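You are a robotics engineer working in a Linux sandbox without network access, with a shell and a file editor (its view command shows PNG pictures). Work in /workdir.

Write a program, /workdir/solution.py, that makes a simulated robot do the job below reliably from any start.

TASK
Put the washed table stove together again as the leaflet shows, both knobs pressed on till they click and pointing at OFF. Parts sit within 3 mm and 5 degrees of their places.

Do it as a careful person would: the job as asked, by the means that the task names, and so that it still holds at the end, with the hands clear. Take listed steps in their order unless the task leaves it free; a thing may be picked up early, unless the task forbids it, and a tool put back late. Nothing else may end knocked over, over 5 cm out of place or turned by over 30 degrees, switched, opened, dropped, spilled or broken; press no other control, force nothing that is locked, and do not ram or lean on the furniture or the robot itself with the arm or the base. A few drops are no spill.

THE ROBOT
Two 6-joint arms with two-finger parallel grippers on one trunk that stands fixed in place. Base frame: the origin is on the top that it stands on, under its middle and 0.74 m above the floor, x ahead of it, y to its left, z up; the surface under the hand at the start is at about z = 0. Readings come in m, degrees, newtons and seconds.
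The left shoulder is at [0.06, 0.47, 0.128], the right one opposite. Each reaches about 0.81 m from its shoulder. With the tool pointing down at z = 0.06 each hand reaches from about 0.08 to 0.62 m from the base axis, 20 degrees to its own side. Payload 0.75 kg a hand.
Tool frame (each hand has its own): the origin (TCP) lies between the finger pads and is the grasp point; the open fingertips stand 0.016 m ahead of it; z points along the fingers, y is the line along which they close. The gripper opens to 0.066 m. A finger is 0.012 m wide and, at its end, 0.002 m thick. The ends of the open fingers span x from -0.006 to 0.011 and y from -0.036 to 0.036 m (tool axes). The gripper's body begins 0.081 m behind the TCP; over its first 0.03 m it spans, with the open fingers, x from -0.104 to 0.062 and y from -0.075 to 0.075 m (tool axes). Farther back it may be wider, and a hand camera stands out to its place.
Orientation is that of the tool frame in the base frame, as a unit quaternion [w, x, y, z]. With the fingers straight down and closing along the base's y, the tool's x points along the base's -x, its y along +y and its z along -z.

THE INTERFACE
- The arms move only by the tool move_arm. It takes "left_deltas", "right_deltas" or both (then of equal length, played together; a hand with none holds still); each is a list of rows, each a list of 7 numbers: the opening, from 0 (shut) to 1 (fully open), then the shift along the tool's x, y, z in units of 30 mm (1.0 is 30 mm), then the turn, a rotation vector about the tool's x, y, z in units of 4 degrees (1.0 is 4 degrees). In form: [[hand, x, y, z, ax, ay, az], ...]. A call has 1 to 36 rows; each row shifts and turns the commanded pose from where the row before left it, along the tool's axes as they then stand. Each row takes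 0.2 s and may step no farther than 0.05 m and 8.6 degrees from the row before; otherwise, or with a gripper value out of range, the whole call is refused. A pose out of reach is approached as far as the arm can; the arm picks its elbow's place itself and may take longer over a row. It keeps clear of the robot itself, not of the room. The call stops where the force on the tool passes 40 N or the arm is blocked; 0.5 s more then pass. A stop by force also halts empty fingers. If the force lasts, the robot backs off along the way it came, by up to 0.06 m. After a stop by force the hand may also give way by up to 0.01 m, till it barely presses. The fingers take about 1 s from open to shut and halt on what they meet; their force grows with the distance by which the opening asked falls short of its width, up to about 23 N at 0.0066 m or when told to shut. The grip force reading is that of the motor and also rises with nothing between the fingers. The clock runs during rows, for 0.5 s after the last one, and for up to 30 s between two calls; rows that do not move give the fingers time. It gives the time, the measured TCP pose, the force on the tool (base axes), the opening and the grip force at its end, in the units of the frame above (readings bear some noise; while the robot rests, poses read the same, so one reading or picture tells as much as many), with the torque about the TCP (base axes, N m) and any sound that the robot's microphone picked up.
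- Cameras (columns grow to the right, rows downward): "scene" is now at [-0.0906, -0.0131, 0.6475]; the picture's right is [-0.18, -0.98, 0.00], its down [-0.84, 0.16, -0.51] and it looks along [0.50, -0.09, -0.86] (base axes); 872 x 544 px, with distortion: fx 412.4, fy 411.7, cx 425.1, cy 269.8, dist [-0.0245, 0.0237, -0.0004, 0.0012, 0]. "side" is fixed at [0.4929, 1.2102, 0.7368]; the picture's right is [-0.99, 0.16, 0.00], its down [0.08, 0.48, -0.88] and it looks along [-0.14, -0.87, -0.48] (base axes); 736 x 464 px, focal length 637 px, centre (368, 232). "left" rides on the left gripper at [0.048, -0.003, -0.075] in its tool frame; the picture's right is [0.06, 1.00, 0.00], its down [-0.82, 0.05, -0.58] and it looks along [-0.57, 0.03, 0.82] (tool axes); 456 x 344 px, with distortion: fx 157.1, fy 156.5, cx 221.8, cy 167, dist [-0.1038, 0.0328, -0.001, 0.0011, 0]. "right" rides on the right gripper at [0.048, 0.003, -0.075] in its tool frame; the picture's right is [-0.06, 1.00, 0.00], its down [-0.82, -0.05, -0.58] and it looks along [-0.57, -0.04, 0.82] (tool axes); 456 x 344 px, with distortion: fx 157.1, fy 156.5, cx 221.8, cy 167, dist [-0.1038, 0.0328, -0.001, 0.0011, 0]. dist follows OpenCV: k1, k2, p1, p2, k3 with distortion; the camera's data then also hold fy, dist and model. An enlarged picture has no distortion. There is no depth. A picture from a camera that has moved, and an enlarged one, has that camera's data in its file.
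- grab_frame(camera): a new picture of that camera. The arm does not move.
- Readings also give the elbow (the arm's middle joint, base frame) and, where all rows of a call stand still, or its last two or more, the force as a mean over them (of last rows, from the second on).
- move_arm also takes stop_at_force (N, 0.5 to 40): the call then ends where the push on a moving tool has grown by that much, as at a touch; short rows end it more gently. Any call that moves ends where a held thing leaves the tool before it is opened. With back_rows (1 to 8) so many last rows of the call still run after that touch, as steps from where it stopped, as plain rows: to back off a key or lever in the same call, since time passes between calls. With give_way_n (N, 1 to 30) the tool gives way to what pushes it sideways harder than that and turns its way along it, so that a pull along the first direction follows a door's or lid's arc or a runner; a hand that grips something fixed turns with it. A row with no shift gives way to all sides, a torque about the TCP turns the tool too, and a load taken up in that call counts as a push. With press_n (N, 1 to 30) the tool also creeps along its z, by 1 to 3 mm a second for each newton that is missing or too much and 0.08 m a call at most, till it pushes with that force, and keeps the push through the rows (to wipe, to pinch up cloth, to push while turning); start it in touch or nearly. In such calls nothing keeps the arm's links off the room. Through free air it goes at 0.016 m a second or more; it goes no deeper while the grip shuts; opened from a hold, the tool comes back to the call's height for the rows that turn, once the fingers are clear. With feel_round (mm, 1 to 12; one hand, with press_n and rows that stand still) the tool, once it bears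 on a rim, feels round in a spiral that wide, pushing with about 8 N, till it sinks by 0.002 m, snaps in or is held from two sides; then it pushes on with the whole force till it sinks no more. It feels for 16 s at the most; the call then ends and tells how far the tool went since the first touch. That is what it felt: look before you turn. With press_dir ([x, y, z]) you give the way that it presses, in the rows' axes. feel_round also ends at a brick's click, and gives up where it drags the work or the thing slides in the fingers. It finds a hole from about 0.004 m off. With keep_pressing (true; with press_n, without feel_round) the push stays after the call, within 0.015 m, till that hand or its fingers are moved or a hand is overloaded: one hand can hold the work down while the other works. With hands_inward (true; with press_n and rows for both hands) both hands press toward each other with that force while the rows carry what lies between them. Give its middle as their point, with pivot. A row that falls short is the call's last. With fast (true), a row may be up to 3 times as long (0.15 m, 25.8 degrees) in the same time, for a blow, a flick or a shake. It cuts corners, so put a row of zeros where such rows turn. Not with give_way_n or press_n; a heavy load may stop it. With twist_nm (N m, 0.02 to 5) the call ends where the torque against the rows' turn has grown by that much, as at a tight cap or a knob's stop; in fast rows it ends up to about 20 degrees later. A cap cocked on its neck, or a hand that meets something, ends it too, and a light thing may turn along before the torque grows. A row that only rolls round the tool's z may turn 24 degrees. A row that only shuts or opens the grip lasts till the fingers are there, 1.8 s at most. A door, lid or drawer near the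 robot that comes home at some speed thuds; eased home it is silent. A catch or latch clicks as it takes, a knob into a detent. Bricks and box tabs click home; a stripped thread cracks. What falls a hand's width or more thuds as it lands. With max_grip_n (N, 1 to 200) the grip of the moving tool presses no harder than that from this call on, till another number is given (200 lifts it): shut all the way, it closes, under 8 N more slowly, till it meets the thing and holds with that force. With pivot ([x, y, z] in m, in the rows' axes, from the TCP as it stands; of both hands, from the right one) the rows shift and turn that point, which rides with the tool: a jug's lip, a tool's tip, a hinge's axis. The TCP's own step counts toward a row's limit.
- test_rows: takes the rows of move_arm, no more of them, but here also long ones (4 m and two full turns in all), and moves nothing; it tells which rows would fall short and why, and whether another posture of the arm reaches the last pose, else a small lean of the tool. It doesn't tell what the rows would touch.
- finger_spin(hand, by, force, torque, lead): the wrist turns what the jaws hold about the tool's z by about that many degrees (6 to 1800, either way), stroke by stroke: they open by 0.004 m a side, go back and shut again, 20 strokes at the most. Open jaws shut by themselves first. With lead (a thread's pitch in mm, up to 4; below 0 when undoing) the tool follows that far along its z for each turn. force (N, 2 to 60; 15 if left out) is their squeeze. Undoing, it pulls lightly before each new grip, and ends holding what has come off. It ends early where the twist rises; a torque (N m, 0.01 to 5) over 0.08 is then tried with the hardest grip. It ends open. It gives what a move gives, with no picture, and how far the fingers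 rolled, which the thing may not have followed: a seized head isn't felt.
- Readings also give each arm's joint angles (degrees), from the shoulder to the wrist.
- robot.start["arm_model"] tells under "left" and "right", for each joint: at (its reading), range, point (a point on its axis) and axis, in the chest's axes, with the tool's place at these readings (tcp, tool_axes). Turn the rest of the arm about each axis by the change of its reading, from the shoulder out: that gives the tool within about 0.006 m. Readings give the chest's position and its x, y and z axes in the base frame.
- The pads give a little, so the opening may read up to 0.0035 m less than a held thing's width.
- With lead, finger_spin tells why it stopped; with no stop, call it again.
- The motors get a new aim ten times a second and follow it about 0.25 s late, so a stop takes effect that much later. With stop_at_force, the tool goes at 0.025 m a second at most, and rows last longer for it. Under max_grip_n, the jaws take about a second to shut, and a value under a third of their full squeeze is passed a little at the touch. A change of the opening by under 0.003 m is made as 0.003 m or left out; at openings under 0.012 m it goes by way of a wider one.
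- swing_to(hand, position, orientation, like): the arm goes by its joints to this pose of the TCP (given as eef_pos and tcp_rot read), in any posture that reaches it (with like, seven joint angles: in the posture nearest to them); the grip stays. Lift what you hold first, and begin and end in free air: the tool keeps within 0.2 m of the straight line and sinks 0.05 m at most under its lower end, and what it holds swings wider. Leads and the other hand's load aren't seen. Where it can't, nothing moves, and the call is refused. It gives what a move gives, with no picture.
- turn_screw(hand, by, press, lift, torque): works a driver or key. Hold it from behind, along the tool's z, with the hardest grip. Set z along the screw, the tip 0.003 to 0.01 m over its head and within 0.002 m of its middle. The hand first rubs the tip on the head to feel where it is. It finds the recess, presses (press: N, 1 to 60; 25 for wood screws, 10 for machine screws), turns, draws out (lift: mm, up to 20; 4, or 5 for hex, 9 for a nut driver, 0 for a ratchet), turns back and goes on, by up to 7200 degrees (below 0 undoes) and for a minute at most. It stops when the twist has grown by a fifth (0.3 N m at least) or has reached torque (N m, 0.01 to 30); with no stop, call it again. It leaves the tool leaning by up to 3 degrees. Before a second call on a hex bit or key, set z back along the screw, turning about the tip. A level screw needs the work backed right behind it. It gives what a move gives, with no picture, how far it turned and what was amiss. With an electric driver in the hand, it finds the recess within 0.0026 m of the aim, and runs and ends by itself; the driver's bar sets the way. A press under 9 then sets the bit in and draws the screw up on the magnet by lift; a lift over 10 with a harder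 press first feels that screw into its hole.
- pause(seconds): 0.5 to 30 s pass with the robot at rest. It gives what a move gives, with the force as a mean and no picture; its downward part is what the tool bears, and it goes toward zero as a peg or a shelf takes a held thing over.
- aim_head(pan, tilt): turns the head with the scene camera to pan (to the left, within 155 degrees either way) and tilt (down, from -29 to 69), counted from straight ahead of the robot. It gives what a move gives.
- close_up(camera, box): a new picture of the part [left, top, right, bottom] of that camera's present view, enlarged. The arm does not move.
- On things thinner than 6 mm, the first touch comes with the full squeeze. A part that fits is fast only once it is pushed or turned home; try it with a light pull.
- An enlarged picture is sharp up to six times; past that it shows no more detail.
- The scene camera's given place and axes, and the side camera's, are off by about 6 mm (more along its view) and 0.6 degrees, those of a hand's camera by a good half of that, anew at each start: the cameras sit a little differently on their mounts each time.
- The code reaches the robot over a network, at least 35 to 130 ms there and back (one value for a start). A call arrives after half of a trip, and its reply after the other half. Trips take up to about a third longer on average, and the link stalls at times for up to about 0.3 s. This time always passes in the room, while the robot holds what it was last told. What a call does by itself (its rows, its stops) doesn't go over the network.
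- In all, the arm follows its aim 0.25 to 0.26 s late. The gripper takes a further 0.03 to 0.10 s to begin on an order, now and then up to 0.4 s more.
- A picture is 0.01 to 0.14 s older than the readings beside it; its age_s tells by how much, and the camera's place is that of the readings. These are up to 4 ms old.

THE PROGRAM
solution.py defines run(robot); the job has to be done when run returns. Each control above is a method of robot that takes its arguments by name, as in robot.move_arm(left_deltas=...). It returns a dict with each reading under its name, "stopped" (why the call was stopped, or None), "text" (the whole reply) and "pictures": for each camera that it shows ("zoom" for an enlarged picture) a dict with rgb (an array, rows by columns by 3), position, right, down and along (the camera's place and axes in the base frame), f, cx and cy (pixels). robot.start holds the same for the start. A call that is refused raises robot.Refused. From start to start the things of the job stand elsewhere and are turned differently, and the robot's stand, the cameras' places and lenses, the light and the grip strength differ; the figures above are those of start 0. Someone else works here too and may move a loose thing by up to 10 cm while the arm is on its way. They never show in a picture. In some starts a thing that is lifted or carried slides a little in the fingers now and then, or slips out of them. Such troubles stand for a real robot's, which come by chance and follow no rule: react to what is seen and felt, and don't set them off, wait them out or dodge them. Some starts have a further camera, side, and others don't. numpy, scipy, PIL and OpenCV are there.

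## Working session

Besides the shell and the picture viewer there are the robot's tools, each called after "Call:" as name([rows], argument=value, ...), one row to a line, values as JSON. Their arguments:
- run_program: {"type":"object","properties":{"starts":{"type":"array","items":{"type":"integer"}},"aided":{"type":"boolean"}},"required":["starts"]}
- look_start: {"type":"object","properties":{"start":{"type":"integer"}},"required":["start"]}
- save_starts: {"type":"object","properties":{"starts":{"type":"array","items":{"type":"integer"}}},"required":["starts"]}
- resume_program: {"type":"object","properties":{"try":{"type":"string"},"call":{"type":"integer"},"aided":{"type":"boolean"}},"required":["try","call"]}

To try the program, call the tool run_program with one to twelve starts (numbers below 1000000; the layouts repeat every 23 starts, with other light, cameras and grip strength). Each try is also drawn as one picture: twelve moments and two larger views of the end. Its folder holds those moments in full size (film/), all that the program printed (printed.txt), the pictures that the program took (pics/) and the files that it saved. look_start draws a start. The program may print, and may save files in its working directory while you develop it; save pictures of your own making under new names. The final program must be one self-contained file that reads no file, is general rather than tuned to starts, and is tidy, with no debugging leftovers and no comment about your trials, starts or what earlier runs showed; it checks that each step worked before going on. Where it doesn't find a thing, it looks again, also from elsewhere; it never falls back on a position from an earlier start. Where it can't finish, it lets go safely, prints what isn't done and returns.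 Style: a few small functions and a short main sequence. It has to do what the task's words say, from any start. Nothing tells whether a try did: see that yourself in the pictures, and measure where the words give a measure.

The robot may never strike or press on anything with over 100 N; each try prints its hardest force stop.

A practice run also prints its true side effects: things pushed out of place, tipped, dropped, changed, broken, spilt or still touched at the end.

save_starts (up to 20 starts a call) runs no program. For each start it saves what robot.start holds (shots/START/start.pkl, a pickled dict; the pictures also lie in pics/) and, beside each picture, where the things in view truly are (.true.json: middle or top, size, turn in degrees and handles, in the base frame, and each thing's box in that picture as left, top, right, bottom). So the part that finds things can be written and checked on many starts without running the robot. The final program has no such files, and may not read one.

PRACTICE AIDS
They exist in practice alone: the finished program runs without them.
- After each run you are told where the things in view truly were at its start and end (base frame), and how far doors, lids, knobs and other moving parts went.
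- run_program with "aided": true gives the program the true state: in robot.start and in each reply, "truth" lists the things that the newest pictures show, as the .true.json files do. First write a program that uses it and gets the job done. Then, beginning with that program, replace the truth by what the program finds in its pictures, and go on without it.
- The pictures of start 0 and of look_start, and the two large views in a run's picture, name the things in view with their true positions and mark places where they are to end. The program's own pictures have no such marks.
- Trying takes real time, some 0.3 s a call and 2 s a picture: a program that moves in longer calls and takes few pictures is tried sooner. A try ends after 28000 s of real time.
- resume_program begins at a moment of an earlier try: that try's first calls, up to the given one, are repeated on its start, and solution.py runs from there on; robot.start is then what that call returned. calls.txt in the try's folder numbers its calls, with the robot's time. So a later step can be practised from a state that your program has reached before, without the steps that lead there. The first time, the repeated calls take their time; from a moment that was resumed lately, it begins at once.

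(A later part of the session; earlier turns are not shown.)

```bash
cd /workdir; ls; wc -l src/*.py; cat build.sh; cat rep.sh; cat seg.sh
```

```text
V.pkl
V2.pkl
__pycache__
a1.py
a10.py
a11.py
a12.py
a13.py
a14.py
a15.py
a16.py
a17.py
a18.py
a19.py
a2.py
a20.py
a21.py
a22.py
a23.py
a24.py
a25.py
a26.py
a27.py
a28.py
a29.py
a3.py
a30.py
a31.py
a32.py
a33.py
a34.py
a35.py
a36.py
a37.py
a38.py
a39.py
a4.py
a40.py
a41.py
a42.py
a43.py
a44.py
a45.py
a46.py
a47.py
a48.py
a49.py
a5.py
a50.py
a51.py
a52.py
a53.py
a54.py
a55.py
a56.py
a57.py
a58.py
a59.py
a6.py
a60.py
a61.py
a62.py
a63.py
a64.py
a65.py
a66.py
a67.py
a68.py
a69.py
a7.py
a70.py
a8.py
a9.py
ba.py
ba2.py
ba3.py
build.sh
caps.pkl
crowns.pkl
dev.py
ev.py
fing.pkl
heads.pkl
kin.py
lib.py
m.py
pics
rec.py
rep.sh
runs
seg.sh
sh.py
sh2.py
shots
solution.py
src
src_old1
src_old2
src_old3
src_old4
src_old5
start0
t1.py
t10.py
t11.py
t2.py
t3.py
t4.py
t5.py
t6.py
t7.py
t8.py
t9.py
trace.py
v
vis0.py
  109 src/10_geometry.py
  122 src/20_shapes.py
  130 src/25_things.py
  154 src/30_view.py
  195 src/40_arm.py
  132 src/50_bench.py
   88 src/60_plan.py
  215 src/70_skills.py
  169 src/80_survey.py
   84 src/90_main.py
 1398 total
#!/bin/bash
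# build.sh [test main]  -> solution.py
cd /workdir; cat src/[0-9]*.py "$@" > solution.py; python3 -m py_compile solution.py
#!/bin/bash
# rep.sh NNN : short report of a run
for d in /workdir/runs/$1_start*; do echo "## $(basename $d)"; grep -v '^$' $d/printed.txt | python3 -W ignore -c "
import sys,re
for l in sys.stdin:
    l=l.rstrip()
    m=re.search(r' (hold|rest) .*?\[([^\]]*)\]',l[6:])
    big=False
    if m:
        v=[abs(float(x)) for x in m.group(2).split()]
        big=max(v[:3])>(2 if m.group(1)=='rest' else 2.5) or max(v[3:])>3
    if big or re.search('Looking|Stopped|FAILED|blocked|Error|END|Traceback|seat None|SURVEY missing \[.[a-z]|together',l) or ('!!' in l and 'snap' not in l): print(l[:190])
"; done
#!/bin/bash
# seg.sh NNN start from to
grep -v '^$' /workdir/runs/$1_start$2/printed.txt | awk -v a=$3 -v b=$4 '{ if (match($0,/^\[[0-9]+\]/)) n=substr($0,2,RLENGTH-2)+0; if(n>=a && n<=b) print}' | cut -c1-185
```

```bash
cd /workdir; cat src/10_geometry.py src/20_shapes.py src/25_things.py
```

```text
"""Put the washed table stove together in the order of its leaflet.

The head camera finds the stove and the parts by their outlines. Each hand learns its true pose
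from the stove's sockets, then measures every part before the grasp, in the fingers and on its seat.
Lengths are in metres, angles in degrees; poses are 4 x 4 matrices.
"""
import contextlib
import functools
import itertools
from dataclasses import dataclass, replace

import cv2
import numpy as np
from numpy.linalg import inv, norm
from scipy.ndimage import binary_opening, label
from scipy.optimize import least_squares
from scipy.spatial import ConvexHull, KDTree
from scipy.spatial.transform import Rotation

MM = 0.001
UP = np.array([0.0, 0.0, 1.0])


class Trouble(Exception):
    """A step did not work out; it may be tried again."""


# ---------------------------------------------------------------- poses

def shift(x=0.0, y=0.0, z=0.0):
    pose = np.eye(4)
    pose[:3, 3] = x, y, z
    return pose


def turn(axis, angle):
    i, j = {"x": (1, 2), "y": (2, 0), "z": (0, 1)}[axis]
    c, s = np.cos(np.radians(angle)), np.sin(np.radians(angle))
    pose = np.eye(4)
    pose[i, i], pose[i, j], pose[j, i], pose[j, j] = c, -s, s, c
    return pose


def twist(vector):
    """The pose(s) of six numbers: a shift in millimetres and a rotation vector in degrees."""
    vector = np.asarray(vector, float)
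    pose = np.zeros(vector.shape[:-1] + (4, 4))
    pose[..., :3, :3] = Rotation.from_rotvec(vector[..., 3:], degrees=True).as_matrix()
    pose[..., :3, 3], pose[..., 3, 3] = vector[..., :3] * MM, 1
    return pose


def untwist(pose):
    angles = Rotation.from_matrix(pose[..., :3, :3]).as_rotvec(degrees=True)
    return np.concatenate([pose[..., :3, 3] / MM, angles], -1)


def carry(pose, points):
    return points @ np.swapaxes(pose[..., :3, :3], -1, -2) + pose[..., None, :3, 3]


def unit(vectors):
    return vectors / (norm(vectors, axis=-1, keepdims=True) + 1e-12)


def heading(pose):
    return np.degrees(np.arctan2(pose[1, 0], pose[0, 0]))


def tilt(pose):
    return np.degrees(np.arccos(np.clip(pose[2, 2], -1, 1)))


def level(pose, z):
    return shift(pose[0, 3], pose[1, 3], z) @ turn("z", heading(pose))


def down(x, y, z, yaw, lean=0):
    """The tool pointing down at a place, its fingers leaning toward the direction yaw."""
    return shift(x, y, z) @ turn("z", yaw) @ turn("y", 180 - lean)


def raised(pose, height):
    return shift(z=height * MM) @ pose


def backed(tool, distance):
    return tool @ shift(z=-distance * MM)


def wrap(angle, period=360):
    return (angle + period / 2) % period - period / 2


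def gap(a, b):
    """How far apart two poses are on the table's plan, in millimetres."""
    return norm((a - b)[:2, 3]) / MM


def surround(pose, radius, height):
    """Points round an upright cylinder that stands at the pose."""
    angles = np.linspace(0, 2 * np.pi, 12, endpoint=False)
    return carry(pose, np.array([(radius * np.cos(a), radius * np.sin(a), z) for a in angles for z in (0, height)]))


def grid(*axes):
    return np.stack(np.meshgrid(*axes, indexing="ij"), -1).reshape(-1, len(axes))


# ---------------------------------------------------------------- shapes

DARK, ANY, BRIGHT = 1, 0, -1


def edge_rows(points, along, face_a, face_b, radius, tone):
    """Samples of an edge between two faces that is rounded by radius, one row each."""
    vectors = np.broadcast_arrays(points, along, face_a, face_b)
    return np.column_stack([*vectors, np.tile([radius, tone], (len(points), 1))])


def straight_edges(centre, half, radius, tone, axes):
    rows, eye = [], np.eye(3)
    for k, a, b in itertools.product(axes, (-1, 1), (-1, 1)):
        count = int(np.ceil(2 * half[k] / min(3 * MM, half.max() / 5)))
        steps = (np.arange(count) + 0.5) / max(count, 1) * 2 - 1
        face_a, face_b = a * eye[k - 1], b * eye[k - 2]
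        points = centre + (face_a + face_b) * (half - radius) + np.outer(steps, eye[k] * half)
        rows.append(edge_rows(points, eye[k], face_a, face_b, radius, tone))
    return np.vstack(rows)


def block(centre, size, tone=ANY, radius=0.0):
    """A box with rounded edges (in millimetres): its edges and its distance function."""
    centre, half, radius = np.multiply(centre, MM), np.multiply(size, MM / 2), radius * MM

    def distance(points):
        out = np.abs(points - centre) - half + radius
        return norm(np.maximum(out, 0), axis=-1) + np.minimum(out.max(-1), 0) - radius

    return straight_edges(centre, half, radius, tone, [k for k in range(3) if size[k] > 2]), distance


def hull(corners, tone=ANY):
    """The convex body with these corners (in millimetres)."""
    solid, rows = ConvexHull(np.multiply(corners, MM)), []
    normals, limits = solid.equations[:, :3], solid.equations[:, 3]
    for (face, corner), other in np.ndenumerate(solid.neighbors):
        if face < other and normals[face] @ normals[other] < 0.999:
            a, b = solid.points[np.delete(solid.simplices[face], corner)]
            points = np.linspace(a, b, int(norm(b - a) / (2 * MM)) + 3)[1:-1]
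            rows.append(edge_rows(points, unit(b - a), normals[face], normals[other], 0, tone))
    return np.vstack(rows), lambda points: (points @ normals.T + limits).max(-1)


def lathe(section, at=(0, 0, 0), tone=ANY, radius=0.0):
    """A turned body with a convex section of (r, z) corners, anticlockwise, in millimetres."""
    section, at, radius = np.multiply(section, MM), np.multiply(at, MM), radius * MM
    sides = np.roll(section, -1, 0) - section
    normals = unit(sides[:, ::-1] * [1, -1])
    rows = []
    for corner, side, a, b in zip(section, sides, np.roll(normals, 1, 0), normals):
        if corner[0] > 0:
            core = corner - radius * (a + b) / (1 + a @ b)
            angles = np.linspace(0, 2 * np.pi, int(20 + corner[0] / MM * 1.2), endpoint=False)
            out = np.column_stack([np.cos(angles), np.sin(angles), 0 * angles])
            rows.append(edge_rows(at + out * core[0] + UP * core[1], np.cross(UP, out),
                                  out * a[0] + UP * a[1], out * b[0] + UP * b[1], radius, tone))
        if b[0] > 0.999 and side[1] > 5 * MM:
            half = np.array([corner[0], corner[0], side[1] / 2 - radius])
            rows.append(straight_edges(at + UP * (corner[1] + side[1] / 2), half, corner[0], tone, [2]))
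    walls = (section[:, 0] > 0) | (sides[:, 0] != 0)
    normals = np.vstack([normals[walls], [1, 0]])
    limits = (normals @ section.T).max(1)

    def distance(points):
        local = points - at
        flat = np.stack([np.hypot(local[..., 0], local[..., 1]), local[..., 2]], -1)
        return (flat @ normals.T - limits).max(-1) + 0.3 * radius

    return np.vstack(rows), distance


def tube(inner, outer, low, high, at=(0, 0, 0), tone=ANY, radius=0.0):
    return lathe([(inner, low), (outer, low), (outer, high), (inner, high)], at, tone, radius)


class Shape:
    """A rigid thing made of pieces; its origin is the middle of its foot."""

    def __init__(self, *pieces):
        self.edges = np.vstack([edges for edges, _ in pieces])
        self.solids = [distance for _, distance in pieces]
        self.reach = (norm(self.edges[:, :2], axis=1) + self.edges[:, 12]).max()
        self.low = (self.edges[:, :3] - self.edges[:, 12:13]).min(0)
        self.high = (self.edges[:, :3] + self.edges[:, 12:13]).max(0)

    def distance(self, points, far):
        """How far the points are from it; far stands for any greater distance."""
        near = ((points > self.low - far) & (points < self.high + far)).all(-1)
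        distances = np.full(near.shape, far)
        if near.any():
            distances[near] = np.min([solid(points[near]) for solid in self.solids], axis=0)
        return np.minimum(distances, far)

    def placed(self, pose):
        """The shape as a piece of a larger one that is only looked at, standing in it at that pose."""
        edges = self.edges.copy()
        edges[:, :12] = (edges[:, :12].reshape(-1, 4, 3) @ pose[:3, :3].T).reshape(-1, 12)
        edges[:, :3] += pose[:3, 3]
        return edges, lambda points: self.distance(carry(inv(pose), points), 3 * MM)

    def hides(self, points, eye, margin=-0.25 * MM):
        """Which of the points it hides from the eye."""
        steps = np.r_[0.7, 1.5:12:1.5, 12:min(norm(eye - points, axis=1).max(initial=0) / MM, 300):2.5] * MM
        rays = points[:, None] + steps[:, None] * unit(eye - points)[:, None]
        return (self.distance(rays, 2 * MM)[:, 3 * (margin > 0):] < margin).any(1)

    def outline(self, eye):
        """The edges seen from the eye: points, directions along and out of them, and tones."""
        core, along, a, b, radius, tone = np.split(self.edges, [3, 6, 9, 12, 13], axis=1)
        sight = eye - core
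        front_a, front_b = (a * sight).sum(1) > 0, (b * sight).sum(1) > 0
        out = unit(np.cross(along, sight))
        out *= np.where((out * (a + b)).sum(1, keepdims=True) > 0, 1, -1)
        crease = front_a & front_b & (radius[:, 0] == 0) & (tone[:, 0] == ANY)
        seen = np.flatnonzero((front_a != front_b) | crease)
        points = core + out * radius
        seen = seen[~self.hides(points[seen], eye)]
        return points[seen], along[seen], out[seen], tone[seen, 0]


TOP = 60
BURNERS = [(-93, 43, TOP), (93, 43, TOP)]
SPINDLES = [(-93, -85, TOP), (93, -85, TOP)]
LEGS = list(itertools.product((-66, 66), repeat=2))
FINGER = [[(16, -1.85, 8.15, 0.2, 2.3), (-34, -19.5, 18.5, 5.2, 22.4)],
          [(-2.2, 1.95, 2.05, 2, 2.1), (-45, -13.2, 10.8, 6.3, 6.4)],
          [(-30, -17, 17, 5, 21), (-45, -23, 24, 6.5, 30), (-81, -34, 24, 10, 42)]]


@functools.cache
def fingers(width):
    """The two fingers in the tool's axes, from sections (z, x from, x to, y from, y to) of tip, hollow and root."""
    return Shape(*[hull([(x, side * (width / MM / 2 + y), z) for z, *spans in sections
                         for x in spans[:2] for y in spans[2:]], DARK)
                   for side in (-1, 1) for sections in FINGER])


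def stove_shape():
    pieces = []
    for (x, y, z), stub, spindle in zip(BURNERS, (21, 15), SPINDLES):
        pieces += [tube(5, 8.8, 0, 4.5, (x + dx, y + dy, z), DARK) for dx, dy in LEGS]
        pieces += [tube(0, 24.8, 0, 4.8, (x, y, z), DARK, 1.5), tube(0, stub, 4.8, 18.1, (x, y, z), DARK, 2.5),
                   tube(0, stub - 4, 18.1, 18.2, (x, y, z), DARK),
                   tube(0, 10, 0, 9, spindle, DARK, 2), tube(0, 3, 9, 20.3, spindle, ANY, 1.5)]
    return Shape(*pieces)


def stand_shape():
    pieces = [tube(0, 3.8, 0, 16, (x, y, 0), DARK, 1) for x, y in LEGS]
    for axis, side in itertools.product((1, -1), repeat=2):
        for out, z, size in ((66, 19.6, (6.8, 139, 7.6)), (66, 32, (6.8, 6.8, 18)), (46, 44.3, (47, 6.8, 6.8))):
            pieces.append(block((*(side * out, 0)[::axis], z), (*size[:2][::axis], size[2]), DARK, 1))
    return Shape(*pieces)


def crown_shape(r):
    return Shape(tube(0, r - 3, 0.5, 10), tube(0, r, 8, 16.9), tube(0, r - 9.2, 18.7, 21.5),
                 lathe([(0, 16.7), (r - 6.1, 17), (0, 17.1)], tone=DARK))


def cap_shape(r, tone=DARK):
    return Shape(lathe([(0, 0), (r, 0), (r, 7.6), (r / 2, 9.4), (0, 10)], tone=tone, radius=1),
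                 lathe([(0, 5), (r - 0.1, 7), (0, 7.1)], tone=tone))


def upturned_cap_shape(r):
    return Shape(lathe([(0, 0), (r / 2, 0.6), (r, 2.4), (r, 10), (0, 10)], tone=DARK, radius=1),
                 tube(0, r - 8.3, 9.9, 10.1, tone=DARK))


STOVE = stove_shape()
BODY = Shape(block((0, 5, 33.5), (380, 260, 52), BRIGHT, 8))
LEAFLET = Shape(hull([(x, y, z) for x in (-210, 210) for y, z in ((-96, 0), (96, 0), (55, 265))]))
DISH = Shape(tube(25.2, 48.8, 0, 3), lathe([(48.8, 3), (48.8, 0.01), (49.5, 0), (56, 14), (52.5, 14)]))
BEZEL = Shape(lathe([(10.5, 0), (23, 0), (22.5, 8.5), (10.5, 8.3)]))
KNOB = Shape(tube(0, 18.1, 0, 11, tone=DARK, radius=0.3), tube(0, 18.04, 11, 11.1),
             block((0, 0, 17.35), (11.3, 34.6, 20.7), DARK, 3), block((0, 8.05, 27.8), (3.24, 13.3, 0.3), BRIGHT))
POINTER = grid([0], np.arange(4, 13), [27.9]) * MM


# ---------------------------------------------------------------- parts and their grasps

@dataclass(eq=False)
class Grasp:
    """The tool's pose in a part's axes, the part's width there, and how much the planner dislikes it."""
    tool: np.ndarray
    width: float
    opening: float
    cost: float


def pinches(tips, width, spare, yaws=(0,), leans=(0, 15, 28, 38, 48, -15, -28, -38), at=(0, 0), roll=0):
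    """Grasps with the fingertips at that height (in millimetres), leaning about the closing line."""
    grasps = []
    for yaw, lean in itertools.product(yaws, leans):
        z = tips + 10 * np.cos(np.radians(lean)) + 5 * abs(np.sin(np.radians(lean)))
        tool = (shift(*np.multiply((*at, z), MM)) @ turn("z", yaw) @ turn("x", roll)
                @ turn("y", 180 - lean) @ shift(x=-3.2 * MM, z=-6 * MM))
        grasps.append(Grasp(tool, width * MM, min((width + spare) * MM, OPEN), abs(lean / 24) ** 3))
    return grasps


@dataclass(eq=False)
class Kind:
    """A sort of part. It looks alike after so many turns; it slides by lead onto its seats, down to height.

    A landmark, once seated, helps to tell where the stove is.
    """
    name: str
    shape: Shape
    turns: int
    grasps: list
    spots: list
    height: float
    lead: float
    landmark: bool = False

    def seats(self):
        return [shift(x * MM, y * MM, (z + self.height) * MM) for x, y, z in self.spots]


OPEN, ROUND = 0.066, 24
RIM = [grasp for side in (1, -1) for grasp in pinches(4, 3, 11, leans=(0,), at=(0, 54.2 * side), roll=-22 * side)]
KINDS = [
    Kind("drip dish", DISH, ROUND, RIM, BURNERS, 0, 18),
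    Kind("large burner crown", crown_shape(29), ROUND, pinches(3, 56, 20), BURNERS[:1], 10, 9),
    Kind("small burner crown", crown_shape(22), ROUND, pinches(3, 42, 20), BURNERS[1:], 10, 9),
    Kind("large flame cap", cap_shape(30), ROUND, pinches(-1.2, 60, 20), BURNERS[:1], 27, 6),
    Kind("small flame cap", cap_shape(23), ROUND, pinches(-1.2, 46, 20), BURNERS[1:], 27, 6),
    Kind("pan stand", stand_shape(), 4, pinches(36, 7, 20, (0, 180), (0, 15, 28), (30, 0)), BURNERS, 0, 5, True),
    Kind("knob bezel", BEZEL, ROUND, pinches(-1.2, 46, 20), SPINDLES, 0, 10, True),
    Kind("stove knob", KNOB, 1, pinches(14, 11, 20, (90, 270)) + pinches(14, 34.5, 20, (0, 180)), SPINDLES, 9, 13, True),
]
CAPS = list(zip(KINDS[3:5], (30, 23)))
UPTURNED = {kind: replace(kind, shape=upturned_cap_shape(r)) for kind, r in CAPS}
# From close by, a cap's gloss may be lighter than what lies behind it.
GLOSSY = {kind: replace(kind, shape=cap_shape(r, ANY)) for kind, r in CAPS}


@dataclass(eq=False)
class Part:
    kind: Kind
    pose: np.ndarray
    seat: int = None

    @property
    def upturned(self):
        return self.kind in UPTURNED.values()
```

```bash
cd /workdir; cat src/30_view.py src/40_arm.py
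```

```text
# ---------------------------------------------------------------- pictures

def camera_pose(picture):
    pose = shift(*picture["position"])
    axes = np.column_stack([picture["right"], picture["down"], picture["along"]])
    pose[:3, :3] = Rotation.from_matrix(axes).as_matrix()
    return pose


def zoom_box(lens, points):
    """The part of a camera's whole picture that holds the points (given in its own axes)."""
    height, width = lens["rgb"].shape[:2]
    flat = np.clip(points[:, :2] / np.maximum(points[:, 2:], 0.02), -1.6, 1.6)
    r2 = (flat ** 2).sum(1, keepdims=True)
    k1, k2 = lens.get("dist", (0, 0))[:2]
    pixels = flat * (1 + k1 * r2 + k2 * r2 ** 2) * lens["f"] + [lens["cx"], lens["cy"]]
    size = np.array([width, height]) * np.clip((np.ptp(pixels, axis=0) / [width, height]).max(), 0.18, 0.9)
    corner = np.clip((pixels.min(0) + pixels.max(0) - size) / 2, 0, [width, height] - size)
    return [int(v) for v in (*corner, *(corner + size))]


class View:
    """An enlarged (so undistorted) picture, its camera's pose, and the things that block it."""

    def __init__(self, picture, pose, screens=()):
        self.pose, self.screens = pose, list(screens)
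        self.focal, self.centre = picture["f"], np.array([picture["cx"], picture["cy"]])
        self.size = np.array(picture["rgb"].shape[1::-1])
        self.colour = cv2.GaussianBlur(picture["rgb"].astype(np.float32), (0, 0), 0.8)
        self.maps = {}

    def pixels(self, pose, points):
        local = carry(inv(self.pose) @ pose, points)
        return local[..., :2] / np.maximum(local[..., 2:], 0.01) * self.focal + self.centre

    def shows(self, pixels, margin=3):
        return ((pixels > margin) & (pixels < self.size - 1 - margin)).all(-1)

    def scale(self, pose):
        """Pixels to a millimetre at that place."""
        return self.focal * MM / norm(pose[:3, 3] - self.pose[:3, 3])

    @staticmethod
    def sample(image, pixels):
        return cv2.remap(image, pixels.astype(np.float32), None, cv2.INTER_LINEAR, borderMode=cv2.BORDER_REPLICATE)

    def normals(self, pose, points, along, out):
        """Pixels of edge points, and the unit vectors across the edges that point outward."""
        pixels = self.pixels(pose, points)
        across = unit(self.pixels(pose, points + along * 0.1 * MM) - pixels)[..., ::-1] * [1, -1]
        outward = self.pixels(pose, points + out * 0.1 * MM) - pixels
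        return pixels, across * np.sign((across * outward).sum(-1, keepdims=True))

    def eye(self, pose):
        """The camera's place in the pose's axes."""
        return (inv(pose) @ self.pose)[:3, 3]

    def outline(self, shape, pose):
        """The shape's edges that lie open to this view."""
        edges = shape.outline(self.eye(pose))
        seen = self.shows(self.pixels(pose, edges[0]))
        for screen, place in self.screens:
            points = carry(inv(place) @ pose, edges[0][seen])
            seen[seen] = ~screen.hides(points, self.eye(place), 1.2 * MM)
        return [column[seen] for column in edges]

    def edge_map(self, blur):
        """Edge directions with and without their sign, evened out in strength and spread by blur."""
        blur = 2 ** (round(2 * np.log2(max(blur, 1))) / 2)
        if blur not in self.maps:
            shade = cv2.GaussianBlur(np.log(self.colour + 30), (0, 0), 0.5 + blur / 5)
            gx, gy = (cv2.Sobel(shade, -1, *order) * (1 + blur / 5) / 8 for order in ((1, 0), (0, 1)))
            power = (gx * gx + gy * gy).mean(2) + 0.03 ** 2
            layers = [gx.mean(2) / np.sqrt(power), gy.mean(2) / np.sqrt(power),
                      (gx * gx - gy * gy).mean(2) / power, (2 * gx * gy).mean(2) / power]
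            self.maps[blur] = np.uint8(cv2.GaussianBlur(np.dstack(layers), (0, 0), blur) * 127 + 128.5)
        return self.maps[blur]

    def scores(self, edges, pose, guesses, blur, most=150):
        """How well the edges of a thing near pose match the picture at each guessed pose."""
        points, along, out, tone = (column[::len(edges[0]) // most + 1] for column in edges)
        nx, ny = self.normals(pose, points, along, out)[1].T
        plain = (tone == ANY) & (np.mean(tone == ANY) > 0.45)
        weights = np.column_stack([nx * tone, ny * tone, (nx * nx - ny * ny) * plain, 2 * nx * ny * plain])
        found = self.sample(self.edge_map(blur), self.pixels(guesses, points)) - np.float32(128)
        return np.einsum("hnk,nk->h", found, weights) / len(points)

    def nearest_edges(self, pixels, across, tone, window):
        """For each expected edge: how far across the picture shows it, and whether it does."""
        steps = np.arange(-window - 1.5, window + 1.6, 0.5)
        strip = self.sample(self.colour, pixels[:, None] + steps[:, None] * across[:, None])
        change = (strip[:, 4:] - strip[:, :-4]) / (strip.mean(1, keepdims=True) + 30)
        strength = np.where(tone[:, None] == ANY, norm(change, axis=2) / 3 ** 0.5, change.mean(2) * tone[:, None])
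        steps, before, at, after = steps[3:-3], strength[:, :-2], strength[:, 1:-1], strength[:, 2:]
        peaks = (at >= before) & (at > after) & (at > 0.04)
        peak = (peaks * np.sqrt(np.abs(at)) * np.exp(-0.5 * (steps / window) ** 2)).argmax(1)
        before, at, after, found = (v[np.arange(len(peak)), peak] for v in (before, at, after, peaks))
        return steps[peak] + 0.25 * (before - after) / np.minimum(before - 2 * at + after, -1e-6), found


@dataclass
class Match:
    pose: np.ndarray
    share: float
    count: int


def best(matches):
    return max(matches, key=lambda match: match.share)


def hunt(view, shape, pose, spread, blur):
    """A coarse search round pose; spread is its doubt in the shape's own axes (see twist)."""
    edges = view.outline(shape, pose)
    if len(edges[0]) < 12:
        return pose
    random, kept, spread = np.random.default_rng(0), np.zeros((1, 6)), np.array(spread, float)
    doubt = max(*spread[:3], *np.radians(spread[3:]) * shape.reach / MM) * view.scale(pose)
    for stage, count in enumerate((1500, 500, 400, 300, 300)):
        trials = np.vstack([kept, kept[np.arange(count) % len(kept)]
                            + random.normal(size=(count, 6)) * spread * 0.55 ** stage])
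        scores = view.scores(edges, pose, pose @ twist(trials), min(doubt / 3, blur) * 0.7 ** stage)
        kept = trials[np.argsort(-scores)[:8]]
    return pose @ twist(kept[0])


def refine(view, shape, pose, spread, prior=None):
    """Lay the shape's outline onto the picture's edges, staying within spread of the prior pose."""
    prior, spread = pose if prior is None else prior, np.maximum(spread, 1e-3)
    vector, share, count = untwist(inv(prior) @ pose), 0.0, 0
    for step, window in enumerate((5, 4, 3, 2, 2, 2)):
        if step % 3 == 0:
            points, along, out, tone = view.outline(shape, pose)
        if len(points) < 12:
            break
        pixels, across = view.normals(pose, points, along, out)
        gaps, found = view.nearest_edges(pixels, across, tone, window)
        slopes = ((view.pixels(prior @ twist(vector + np.eye(6) * 0.01), points) - pixels) * across).sum(2).T / 0.01
        change = np.zeros(6)
        for _ in range(4):
            weights = found / (1 + ((gaps - slopes @ change) / (window / 4)) ** 2)
            change = np.linalg.solve(slopes.T * weights @ slopes + np.diag(spread ** -2),
                                     slopes.T @ (weights * gaps) - vector / spread ** 2)
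        vector = vector + change
        pose = prior @ twist(vector)
        count = int((found & (np.abs(gaps - slopes @ change) < 1)).sum())
        share = count / len(points)
    return Match(pose, share, count)


def fit(view, shape, pose, spread, blur=6):
    return refine(view, shape, hunt(view, shape, pose, spread, blur), spread, pose)


# ---------------------------------------------------------------- arms

UPPER_ARM, FOREARM, HAND, STRETCH = (0.06, 0.0, 0.3), 0.3, 0.1997, 0.588
CRUISE, HOVER = 0.13, 55
NECK, EYE = np.array([-0.16, 0.0, 0.717]), (0.0, -0.025, 0.096)
JOINT_LOW = np.array([-170, -95, 27, -100, 12, -170])
JOINT_HIGH = np.array([170, 66, 165, 100, 120, 170])


def reachable(q):
    return np.all((q > JOINT_LOW - 8) & (q < JOINT_HIGH + 6))


def balls(*axes, radius):
    centres = grid(*map(np.atleast_1d, axes))
    return np.column_stack([centres, np.full(len(centres), radius)]) * MM


UPPER_BALLS = balls(-60, 0, np.linspace(-240, 0, 9), radius=28)
FOREARM_BALLS = balls(0, 0, np.linspace(-300, 0, 10), radius=38)
HAND_BALLS = np.vstack([balls([-22, 0, 22], np.linspace(-63, 63, 6), [-93, -113], radius=16),
                        balls([-92, -68, -45, 48], [-14, 14], [-93, -113], radius=16), balls(50, 0, -84, radius=15),
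                        balls(-90, 0, -122, radius=38), balls(0, 0, [-140, -170, -200], radius=42)])


class Arm:
    """One arm: its kinematics as calibrated against the stove, its moves and its camera."""

    def __init__(self, robot, side):
        self.robot, self.side = robot, side
        self.shoulder = np.array([0.06, 0.47 if side == "left" else -0.47, 0.128])
        self.lens = robot.start["pictures"][side]
        self.offsets, self.origin = np.zeros(6), np.eye(4)
        self.bias, self.way, self.opening = np.zeros(6), np.zeros(6), OPEN
        self.load = self.hold = None
        self.read(robot.start)
        self.command = self.joints
        self.mount = inv(self.forward(self.joints)) @ camera_pose(self.lens)

    def links(self, q):
        """The frames of the elbow, the wrist and the tool."""
        elbow = shift(*self.shoulder) @ turn("z", q[0]) @ turn("y", q[1]) @ shift(*UPPER_ARM)
        wrist = elbow @ turn("y", q[2]) @ shift(z=FOREARM) @ turn("z", q[3])
        return elbow, wrist, wrist @ turn("y", q[4]) @ turn("z", q[5]) @ shift(z=HAND)

    def forward(self, q):
        return self.links(q)[2]

    def inverse(self, tool):
        wrist = tool[:3, 3] - HAND * tool[:3, 2] - self.shoulder
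        upper, span = norm(UPPER_ARM), norm(wrist)
        bend = np.arccos(np.clip((span ** 2 - upper ** 2 - FOREARM ** 2) / (2 * upper * FOREARM), -1, 1))
        lift = np.arctan2(FOREARM * np.sin(bend), upper + FOREARM * np.cos(bend))
        crank = np.arctan2(UPPER_ARM[0], UPPER_ARM[2])
        q = np.degrees([np.arctan2(wrist[1], wrist[0]),
                        np.arctan2(norm(wrist[:2]), wrist[2]) - lift - crank, bend + crank])
        m = (turn("z", q[0]) @ turn("y", q[1] + q[2])).T[:3, :3] @ tool[:3, :3]
        return np.r_[q, np.degrees([np.arctan2(m[1, 2], m[0, 2]), np.arccos(np.clip(m[2, 2], -1, 1)),
                                    np.arctan2(m[2, 1], -m[2, 0])])]

    def tool_at(self, q):
        return self.origin @ self.forward(q + self.offsets)

    def joints_for(self, tool):
        return self.inverse(inv(self.origin) @ tool) - self.offsets

    @property
    def tool(self):
        return self.tool_at(self.joints)

    def entry(self, tool, least=HOVER):
        """The pose from which the tool comes in along its axis, above the low things and within reach."""
        pose = backed(tool, max((CRUISE - tool[2, 3]) / max(-tool[2, 2], 0.5) / MM, least))
        wrist = pose[:3, 3] - HAND * pose[:3, 2] - carry(self.origin, self.shoulder)[0]
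        return shift(*unit(wrist) * min(STRETCH - norm(wrist), 0)) @ pose

    def read(self, reply):
        tool = shift(*reply[self.side + "_eef_pos"])
        tool[:3, :3] = Rotation.from_quat(np.roll(reply[self.side + "_tcp_rot"], -1)).as_matrix()
        self.joints, self.width, self.reply = self.inverse(tool), reply[self.side + "_grip_width"], reply

    def rows(self, commands):
        poses = [self.forward(q) for q in (self.command, *commands)]
        steps = [untwist(inv(a) @ b) / [30, 30, 30, 4, 4, 4] for a, b in zip(poses, poses[1:])]
        return [[self.opening / OPEN, *map(float, step)] for step in steps]

    def send(self, commands):
        for first in range(0, len(commands), 36):
            batch = commands[first:first + 36]
            self.read(self.robot.move_arm(**{self.side + "_deltas": self.rows(batch)}))
            self.command = batch[-1]
            behind = norm(self.forward(self.command)[:3, 3] - self.forward(self.joints)[:3, 3])
            if self.reply["stopped"] or behind > 0.06:
                self.command, self.way = self.joints, np.zeros(6)
                raise Trouble(f"the {self.side} arm was held up ({self.reply['stopped']})")

    def aim(self, q):
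        """The command that brings the joints to q: it leads by their sag and, the way they go, their friction."""
        reach = norm(self.forward(q)[:2, 3] - self.shoulder[:2])
        sag = np.array([0, -2.1 * reach, -0.55, 0, 0.05, 0.05])
        return q + sag + self.bias + self.way * [0.11, 1.6 * reach, 0.38, 0.07, 0.18, 0.05]

    def follow(self, path, free=True):
        """Go along a path of joint angles; after a move through free air, learn what the aim lacked."""
        commands, last = [], self.joints
        for q in path:
            before, self.way = self.way, np.where(np.abs(q - last) > 0.06, np.sign(q - last), self.way)
            if not commands and np.any(before != self.way):
                commands.append(self.aim(last))
            commands.append(self.aim(q))
            last = q
        self.send(commands + [commands[-1]] * 2)
        if free:
            self.bias = np.clip(self.bias + 0.5 * (last - self.joints), -2, 2)

    def sweep(self, start, end):
        """Joint angles evenly spaced from start to end."""
        poses = np.array([self.forward(q) for q in np.linspace(start, end, 5)])
        moves = untwist(inv(poses[:-1]) @ poses[1:])
        count = 4 * max(norm(moves[:, :3], axis=1).max() / 32, norm(moves[:, 3:], axis=1).max() / 6.5)
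        return list(np.linspace(start, end, int(count) + 2)[1:])

    def line(self, start, goal, step=10):
        """Joint angles that take the tool straight from the start pose to the goal, step millimetres apart."""
        move = untwist(inv(start) @ goal)
        count = int(max(norm(move[:3]) / step, norm(move[3:]) / 4)) + 1
        return [self.joints_for(start @ twist(move * k / count)) for k in range(1, count + 1)]

    def glide(self, goal, step=10, free=True):
        path = self.line(self.tool, goal, step)
        if not all(map(reachable, path)):
            raise Trouble(f"the {self.side} arm cannot go there")
        self.follow(path, free)

    def retreat(self, goal, step=20):
        """Go toward the goal as far as the joints allow."""
        self.follow(list(itertools.takewhile(reachable, self.line(self.tool, goal, step))) or [self.joints])

    def anchor(self):
        """Make the robot's command a known one again, in free air."""
        self.bias, self.way = np.zeros(6), np.zeros(6)
        self.command = self.aim(self.joints)
        tool = self.forward(self.command)
        quaternion = np.roll(Rotation.from_matrix(tool[:3, :3]).as_quat(), 1)
        self.read(self.robot.swing_to(hand=self.side, position=tool[:3, 3].tolist(), orientation=quaternion.tolist(),
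                                      like=list(self.reply[self.side + "_joint angles"])))

    def grip(self, opening):
        self.opening = float(np.clip(opening, 0, OPEN))
        self.send([self.command] * 3)

    def look(self, points, screens=()):
        """An enlarged picture of the points from the hand's camera."""
        box = zoom_box(self.lens, carry(inv(self.tool @ self.mount), points))
        picture = self.robot.close_up(camera=self.side, box=box)["pictures"]["zoom"]
        return View(picture, self.tool @ self.mount, [(fingers(self.width), self.tool), *screens])

    def find_fingers(self):
        """How the camera sits on the hand, going by its picture of the open fingers."""
        view = self.look(carry(self.tool, grid([-0.02, 0.02], [-0.045, 0.045], [-0.02, 0.025])))
        shape, view.screens = fingers(self.width), []
        match = best([fit(view, shape, self.tool @ shift(*offset * MM), (4, 3, 4, 0.4, 0.4, 0.4))
                      for offset in grid([0], (-4, 0, 4), (-6, 0, 6))])
        return Match(inv(match.pose) @ view.pose, match.share, match.count)

    def calibrate(self, sightings):
        """Fit the joints' offsets and the place of the arm's base to pairs of joint angles and true camera poses."""
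        doubt = np.r_[1.5, 0.5, 0.7, 2.5, 1.5, 1.5, 4, 4, 1, 0.1, 0.1, 0.4]

        def misses(x):
            self.offsets, self.origin = x[:6], twist(x[6:])
            errors = untwist(np.array([self.mount @ inv(camera) @ self.tool_at(q) for q, camera in sightings]))
            return np.r_[(errors / [0.4, 0.4, 0.4, 0.15, 0.15, 0.15]).ravel(), x / doubt]

        misses(least_squares(misses, np.zeros(12), x_scale=doubt, loss="soft_l1", f_scale=2).x)


class Head:
    """The head's camera; its pose is corrected by what the stove has taught about its mount."""

    def __init__(self, robot):
        self.robot, self.lens, self.mount = robot, robot.start["pictures"]["scene"], np.eye(4)

    def look(self, points, screens=(), aside=(0, 0)):
        """An enlarged picture of the points, with the head turned past them by aside (pan, tilt)."""
        x, y, z = points.mean(0) - NECK
        pan, dip = np.degrees([np.arctan2(y, x), np.arctan2(-z, np.hypot(x, y))]) + aside
        dip = min(dip, 68.5)
        self.robot.aim_head(pan=float(pan), tilt=float(dip))
        camera = shift(*NECK) @ turn("z", pan) @ turn("y", 90 + dip) @ turn("z", -90) @ shift(*EYE)
        box = zoom_box(self.lens, carry(inv(camera), points))
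        picture = self.robot.close_up(camera="scene", box=box)["pictures"]["zoom"]
        return View(picture, camera_pose(picture) @ self.mount, screens)
```

```bash
cd /workdir; cat src/50_bench.py src/60_plan.py
```

```text
# ---------------------------------------------------------------- the bench and the way through it

ROOMY, CLUTTER_HEIGHT = 25 * MM, 80 * MM
ARM_BASE = Shape(tube(0, 112, 0, 10), tube(0, 75, 0, 80), tube(0, 50, 80, 150), block((-125, 0, 30), (130, 92, 60)))
POLE = Shape(tube(0, 45, 0, 70), hull([(x - z / 4, y, z) for x in (-22, 22) for y in (-22, 22) for z in (0, 600)]))
CORNER = Shape(block((100, 700, 300), (200, 1400, 600)), block((-600, -100, 300), (1200, 200, 600)),
               block((-600, 0, 330), (1200, 100, 60)))


class Bench:
    """What is known of the table, and moves of the arms that keep clear of it all."""

    def __init__(self, robot):
        self.robot = robot
        self.head, self.arms = Head(robot), [Arm(robot, side) for side in ("left", "right")]
        self.fixtures = [(POLE, np.eye(4))] + [(ARM_BASE, shift(*arm.shoulder[:2])) for arm in self.arms]
        self.stove, self.parts, self.latest = None, [], None
        self.doubts, self.setbacks = [], []
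        self.room, self.clutter = [], KDTree(np.zeros((0, 2)))

    def put_stove(self, pose):
        self.stove = level(pose, 0)
        for part in self.parts:
            if part.seat is not None:
                part.pose = self.stove @ part.kind.seats()[part.seat]

    def open_seats(self, kind):
        taken = [part.seat for part in self.parts if part.kind.name == kind.name]
        return [seat for seat in range(len(kind.spots)) if seat not in taken]

    def loose(self, kind):
        return [part for part in self.parts if part.kind.name == kind.name and part.seat is None]

    def missing(self, kind):
        return len(self.open_seats(kind)) - len(self.loose(kind))

    def built(self):
        """The shape of the stove with the parts that sit on it."""
        pieces = [STOVE.placed(np.eye(4))]
        for part in self.parts:
            if part.seat is not None:
                edges, solid = part.kind.shape.placed(part.kind.seats()[part.seat])
                pieces.append((edges if part.kind.landmark else edges[:0], solid))
        return Shape(*pieces)

    def screens(self, skip=None):
        """The things that may block a view."""
        parts = [(part.kind.shape, part.pose) for part in self.parts if part is not skip]
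        return [(BODY, self.stove), (STOVE, self.stove)] + parts

    def obstacles(self, skip):
        """Shapes with their poses and the margins that their uncertain places call for."""
        found = [(shape, pose, 5 * MM) for shape, pose in self.fixtures + self.room]
        if self.stove is not None:
            found.append((BODY, self.stove, -2 * MM))
            found.append((STOVE, self.stove, -2 * MM))
        return found + [(part.kind.shape, part.pose, (5 if part.seat is None else -2) * MM)
                        for part in self.parts if part is not skip]

    def free_room(self, places, skip=None):
        """How far places on the table are from the nearest known thing."""
        return np.min([shape.distance(carry(inv(pose), places + 10 * MM * UP), 0.2)
                       for shape, pose, _ in self.obstacles(skip)], axis=0)

    def clearance(self, arm, postures, opening, skip=None, load=None):
        """For each posture the least room round the arm, round its fingers and load, and toward the clutter."""
        tips = fingers(round(opening, 3)).edges[::9, :3]
        if load is not None:
            tips = np.vstack([tips, load])
        groups = UPPER_BALLS, FOREARM_BALLS, np.vstack([HAND_BALLS, np.pad(tips, ((0, 0), (0, 1)))])
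        frames = arm.origin @ np.array([arm.links(q + arm.offsets) for q in postures])
        upper, forearm, hand = (carry(frames[:, k], group[:, :3]) for k, group in enumerate(groups))
        own = norm(hand[:, :, None] - upper[:, None], axis=-1) - groups[2][:, 3:] - UPPER_BALLS[:, 3]
        points = np.concatenate([upper[:, 2:], forearm, hand], 1)
        radii = np.vstack(groups)[2:, 3]
        room = points[..., 2] + 5 * MM
        for shape, pose, margin in self.obstacles(skip):
            room = np.minimum(room, shape.distance(carry(inv(pose), points), 0.075) - margin)
        aside = self.clutter.query(points[..., :2], distance_upper_bound=0.075)[0]
        clutter = np.hypot(aside.clip(0, 1), np.maximum(points[..., 2] - CLUTTER_HEIGHT, 0)) - radii
        body = np.minimum((room - radii)[:, radii > 0].min(1), own.min((1, 2)))
        return np.column_stack([body, room[:, radii == 0].min(1), clutter.min(1)])

    def costs(self, arm, tools, opening, skip=None, load=None):
        """How awkward each row of tool poses is for the arm; infinite where it cannot take them."""
        postures = np.array([[arm.joints_for(tool) for tool in row] for row in tools])
        fits = np.array([np.all((row > JOINT_LOW) & (row < JOINT_HIGH)) for row in postures], bool)
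        costs = np.full(len(tools), np.inf)
        if fits.any():
            q = postures[fits]
            room = self.clearance(arm, q.reshape(-1, 6), opening, skip, load).reshape(len(q), -1, 3)
            tight = np.maximum(1 - room / ROOMY, 0) ** 2 @ [6, 3, 3] + np.where(room[..., :2].min(2) > 0, 0, np.inf)
            elbow = np.maximum((60 - q[..., 2]) / 20, (q[..., 2] - 139) / 4).clip(0)
            strain = elbow ** 2 + (q[..., 3] / 40) ** 2 + (q[..., 5] / 150) ** 2
            costs[fits] = (tight + strain).mean(1)
        return costs

    def route(self, arm, goal):
        """The shortest free path to the goal's joint angles, directly or by way of raised postures."""
        load = None if arm.load is None else carry(arm.hold, arm.load.kind.shape.edges[::7, :3])
        opening, ends = max(arm.width, arm.opening), (arm.joints, goal)
        places = np.array([arm.tool_at(q)[:3, 3] for q in ends])
        slack = self.clearance(arm, ends, opening, arm.load, load) - MM

        @functools.cache
        def is_free(start, end):
            postures = np.linspace(start, end, 2 * len(arm.sweep(start, end)) + 1)
            away = norm(np.array([arm.tool_at(q)[:3, 3] for q in postures])[:, None] - places, axis=2)
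            needed = np.minimum((slack + 0.1 * away[..., None]).min(1), 15 * MM)
            return np.all(self.clearance(arm, postures, opening, arm.load, load) > needed)

        def stops(near, far):
            poses = [down(arm.shoulder[0] + r, arm.shoulder[1], z, 0, lean)
                     for r, lean in ((0.26, 0), (0.36, 0), (0.46, 0), (0.56, 20)) for z in (0.17, 0.24)]
            return [near] + [arm.inverse(pose) + (near + share * (far - near)) * [1, 0, 0, 0, 0, 1]
                             for pose in poses for share in (0, 0.4)]

        routes = [(ends[0], a, b, goal) for a in stops(*ends) for b in stops(*ends[::-1])]
        for route in sorted(routes, key=lambda route: norm(np.diff(route, axis=0) * [1, 1, 1, .5, .5, .2], axis=1).sum()):
            legs = [(tuple(a), tuple(b)) for a, b in zip(route, route[1:]) if a is not b]
            if all(is_free(*leg) for leg in legs):
                return [q for leg in legs for q in arm.sweep(*leg)]
        raise Trouble(f"the {arm.side} arm has no free way")

    def travel(self, arm, tool):
        arm.bias = np.zeros(6)
        arm.follow(self.route(arm, arm.joints_for(tool)))

    def park(self, arm):
        self.travel(arm, down(0.3, arm.shoulder[1] * 0.88, 0.36, 0))


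# ---------------------------------------------------------------- planning

RELAY_COST = 5


@dataclass
class Move:
    """One arm takes a part with its tool at take (in the part's axes) and puts it at goal: a seat or the table."""
    cost: float
    part: Part
    arm: Arm
    grasp: Grasp
    take: np.ndarray
    goal: np.ndarray
    seat: int = None


def grasp_costs(bench, part, pose, turns):
    """For each arm and grasp, a row of costs with the part at this pose in so many even turns."""
    table = []
    for arm, grasp in itertools.product(bench.arms, part.kind.grasps):
        tools = [pose @ turn("z", 360 * k / turns) @ grasp.tool for k in range(turns)]
        rows = [(tool, raised(tool, part.kind.lead + 20), arm.entry(tool)) for tool in tools]
        dislike = grasp.cost + bench.setbacks.count((arm, grasp)) ** 2
        table.append(bench.costs(arm, rows, grasp.opening, part) + dislike / 2)
    return np.array(table)


def best_move(bench, part, starts, ends, goal):
    totals, step = starts.min(1) + ends.min(1), 360 / part.kind.turns
    k = totals.argmin()
    arm, grasp = list(itertools.product(bench.arms, part.kind.grasps))[k]
    before, after = step * starts[k].argmin(), step * ends[k].argmin()
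    return Move(totals[k], part, arm, grasp, turn("z", before) @ grasp.tool, goal @ turn("z", after - before))


def free_spots(bench, part, arms, most=5):
    """A few clear places on the table that are handy for these arms."""
    places = grid(np.arange(0.12, 0.56, 0.02), np.arange(-0.6, 0.61, 0.02), [0.0])
    room = np.minimum(bench.free_room(places, part), bench.clutter.query(places[:, :2])[0]) - part.kind.shape.reach
    stretch = np.max([abs(norm(places[:, :2] - arm.shoulder[:2], axis=1) - 0.35) for arm in arms], axis=0)
    clear, spots = room > 0.015, []
    for place in places[clear][np.argsort((stretch - 2 * np.minimum(room, 0.05))[clear])]:
        if len(spots) < most and all(norm(place - spot[:3, 3]) > 0.06 for spot in spots):
            spots.append(shift(*place))
    return spots


def plan(bench, part, seat):
    """The next move toward a seat: straight there, or to a spot from where it is within reach.

    A part that lies upside down is first to be tipped over, which takes a grasp that leans far back.
    """
    turns, goal = part.kind.turns, bench.stove @ part.kind.seats()[seat]
    starts, ends = (grasp_costs(bench, part, pose, turns) for pose in (part.pose, goal))
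    if part.upturned:
        ends[:] = [[0 if grasp.tool[0, 2] < -0.55 else np.inf] for grasp in part.kind.grasps] * len(bench.arms)
    moves = [best_move(bench, part, starts, ends, goal)]
    moves[0].seat = seat
    for spot in free_spots(bench, part, bench.arms) if moves[0].cost > 1.5 * RELAY_COST else []:
        for k, costs in enumerate(grasp_costs(bench, part, spot, ROUND).reshape(len(starts), turns, -1).T):
            moves.append(best_move(bench, part, starts, costs.T, spot @ turn("z", 360 * k / ROUND)))
            moves[-1].cost += (costs.min(0) + ends.min(1)).min() + RELAY_COST
    return min(moves, key=lambda move: move.cost)


def next_move(bench, kind):
    """Pair the loose parts of a kind with its open seats; begin with a part on the stove, else with the easiest."""
    parts, seats = bench.loose(kind), bench.open_seats(kind)
    pairings = [[plan(bench, *pair) for pair in zip(parts, order)] for order in itertools.permutations(seats, len(parts))]
    moves = min(pairings, key=lambda moves: sum(min(move.cost, 100) for move in moves))
    moves = [move for move in moves if move.cost < np.inf]
    if not moves:
        raise Trouble(f"no {kind.name} is in sight and within reach")
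    return min(moves, key=lambda move: (move.part.pose[2, 3] < 0.03, move.cost))


def easiest(bench, arm, places, turns):
    """The place and turn in which the arm can best let go of its load, as it now sits in the fingers."""
    goals = [place @ turn("z", 360 * k / turns) for place in places for k in range(turns)]
    tools = [goal @ inv(arm.hold) for goal in goals]
    rows = [(raised(tool, 3), raised(tool, arm.load.kind.lead + 20), arm.entry(tool)) for tool in tools]
    costs = bench.costs(arm, rows, min(arm.width + 14 * MM, OPEN), arm.load)
    if not np.isfinite(costs).any():
        raise Trouble(f"the {arm.load.kind.name} cannot be put there as it is held")
    return goals[costs.argmin()]
```

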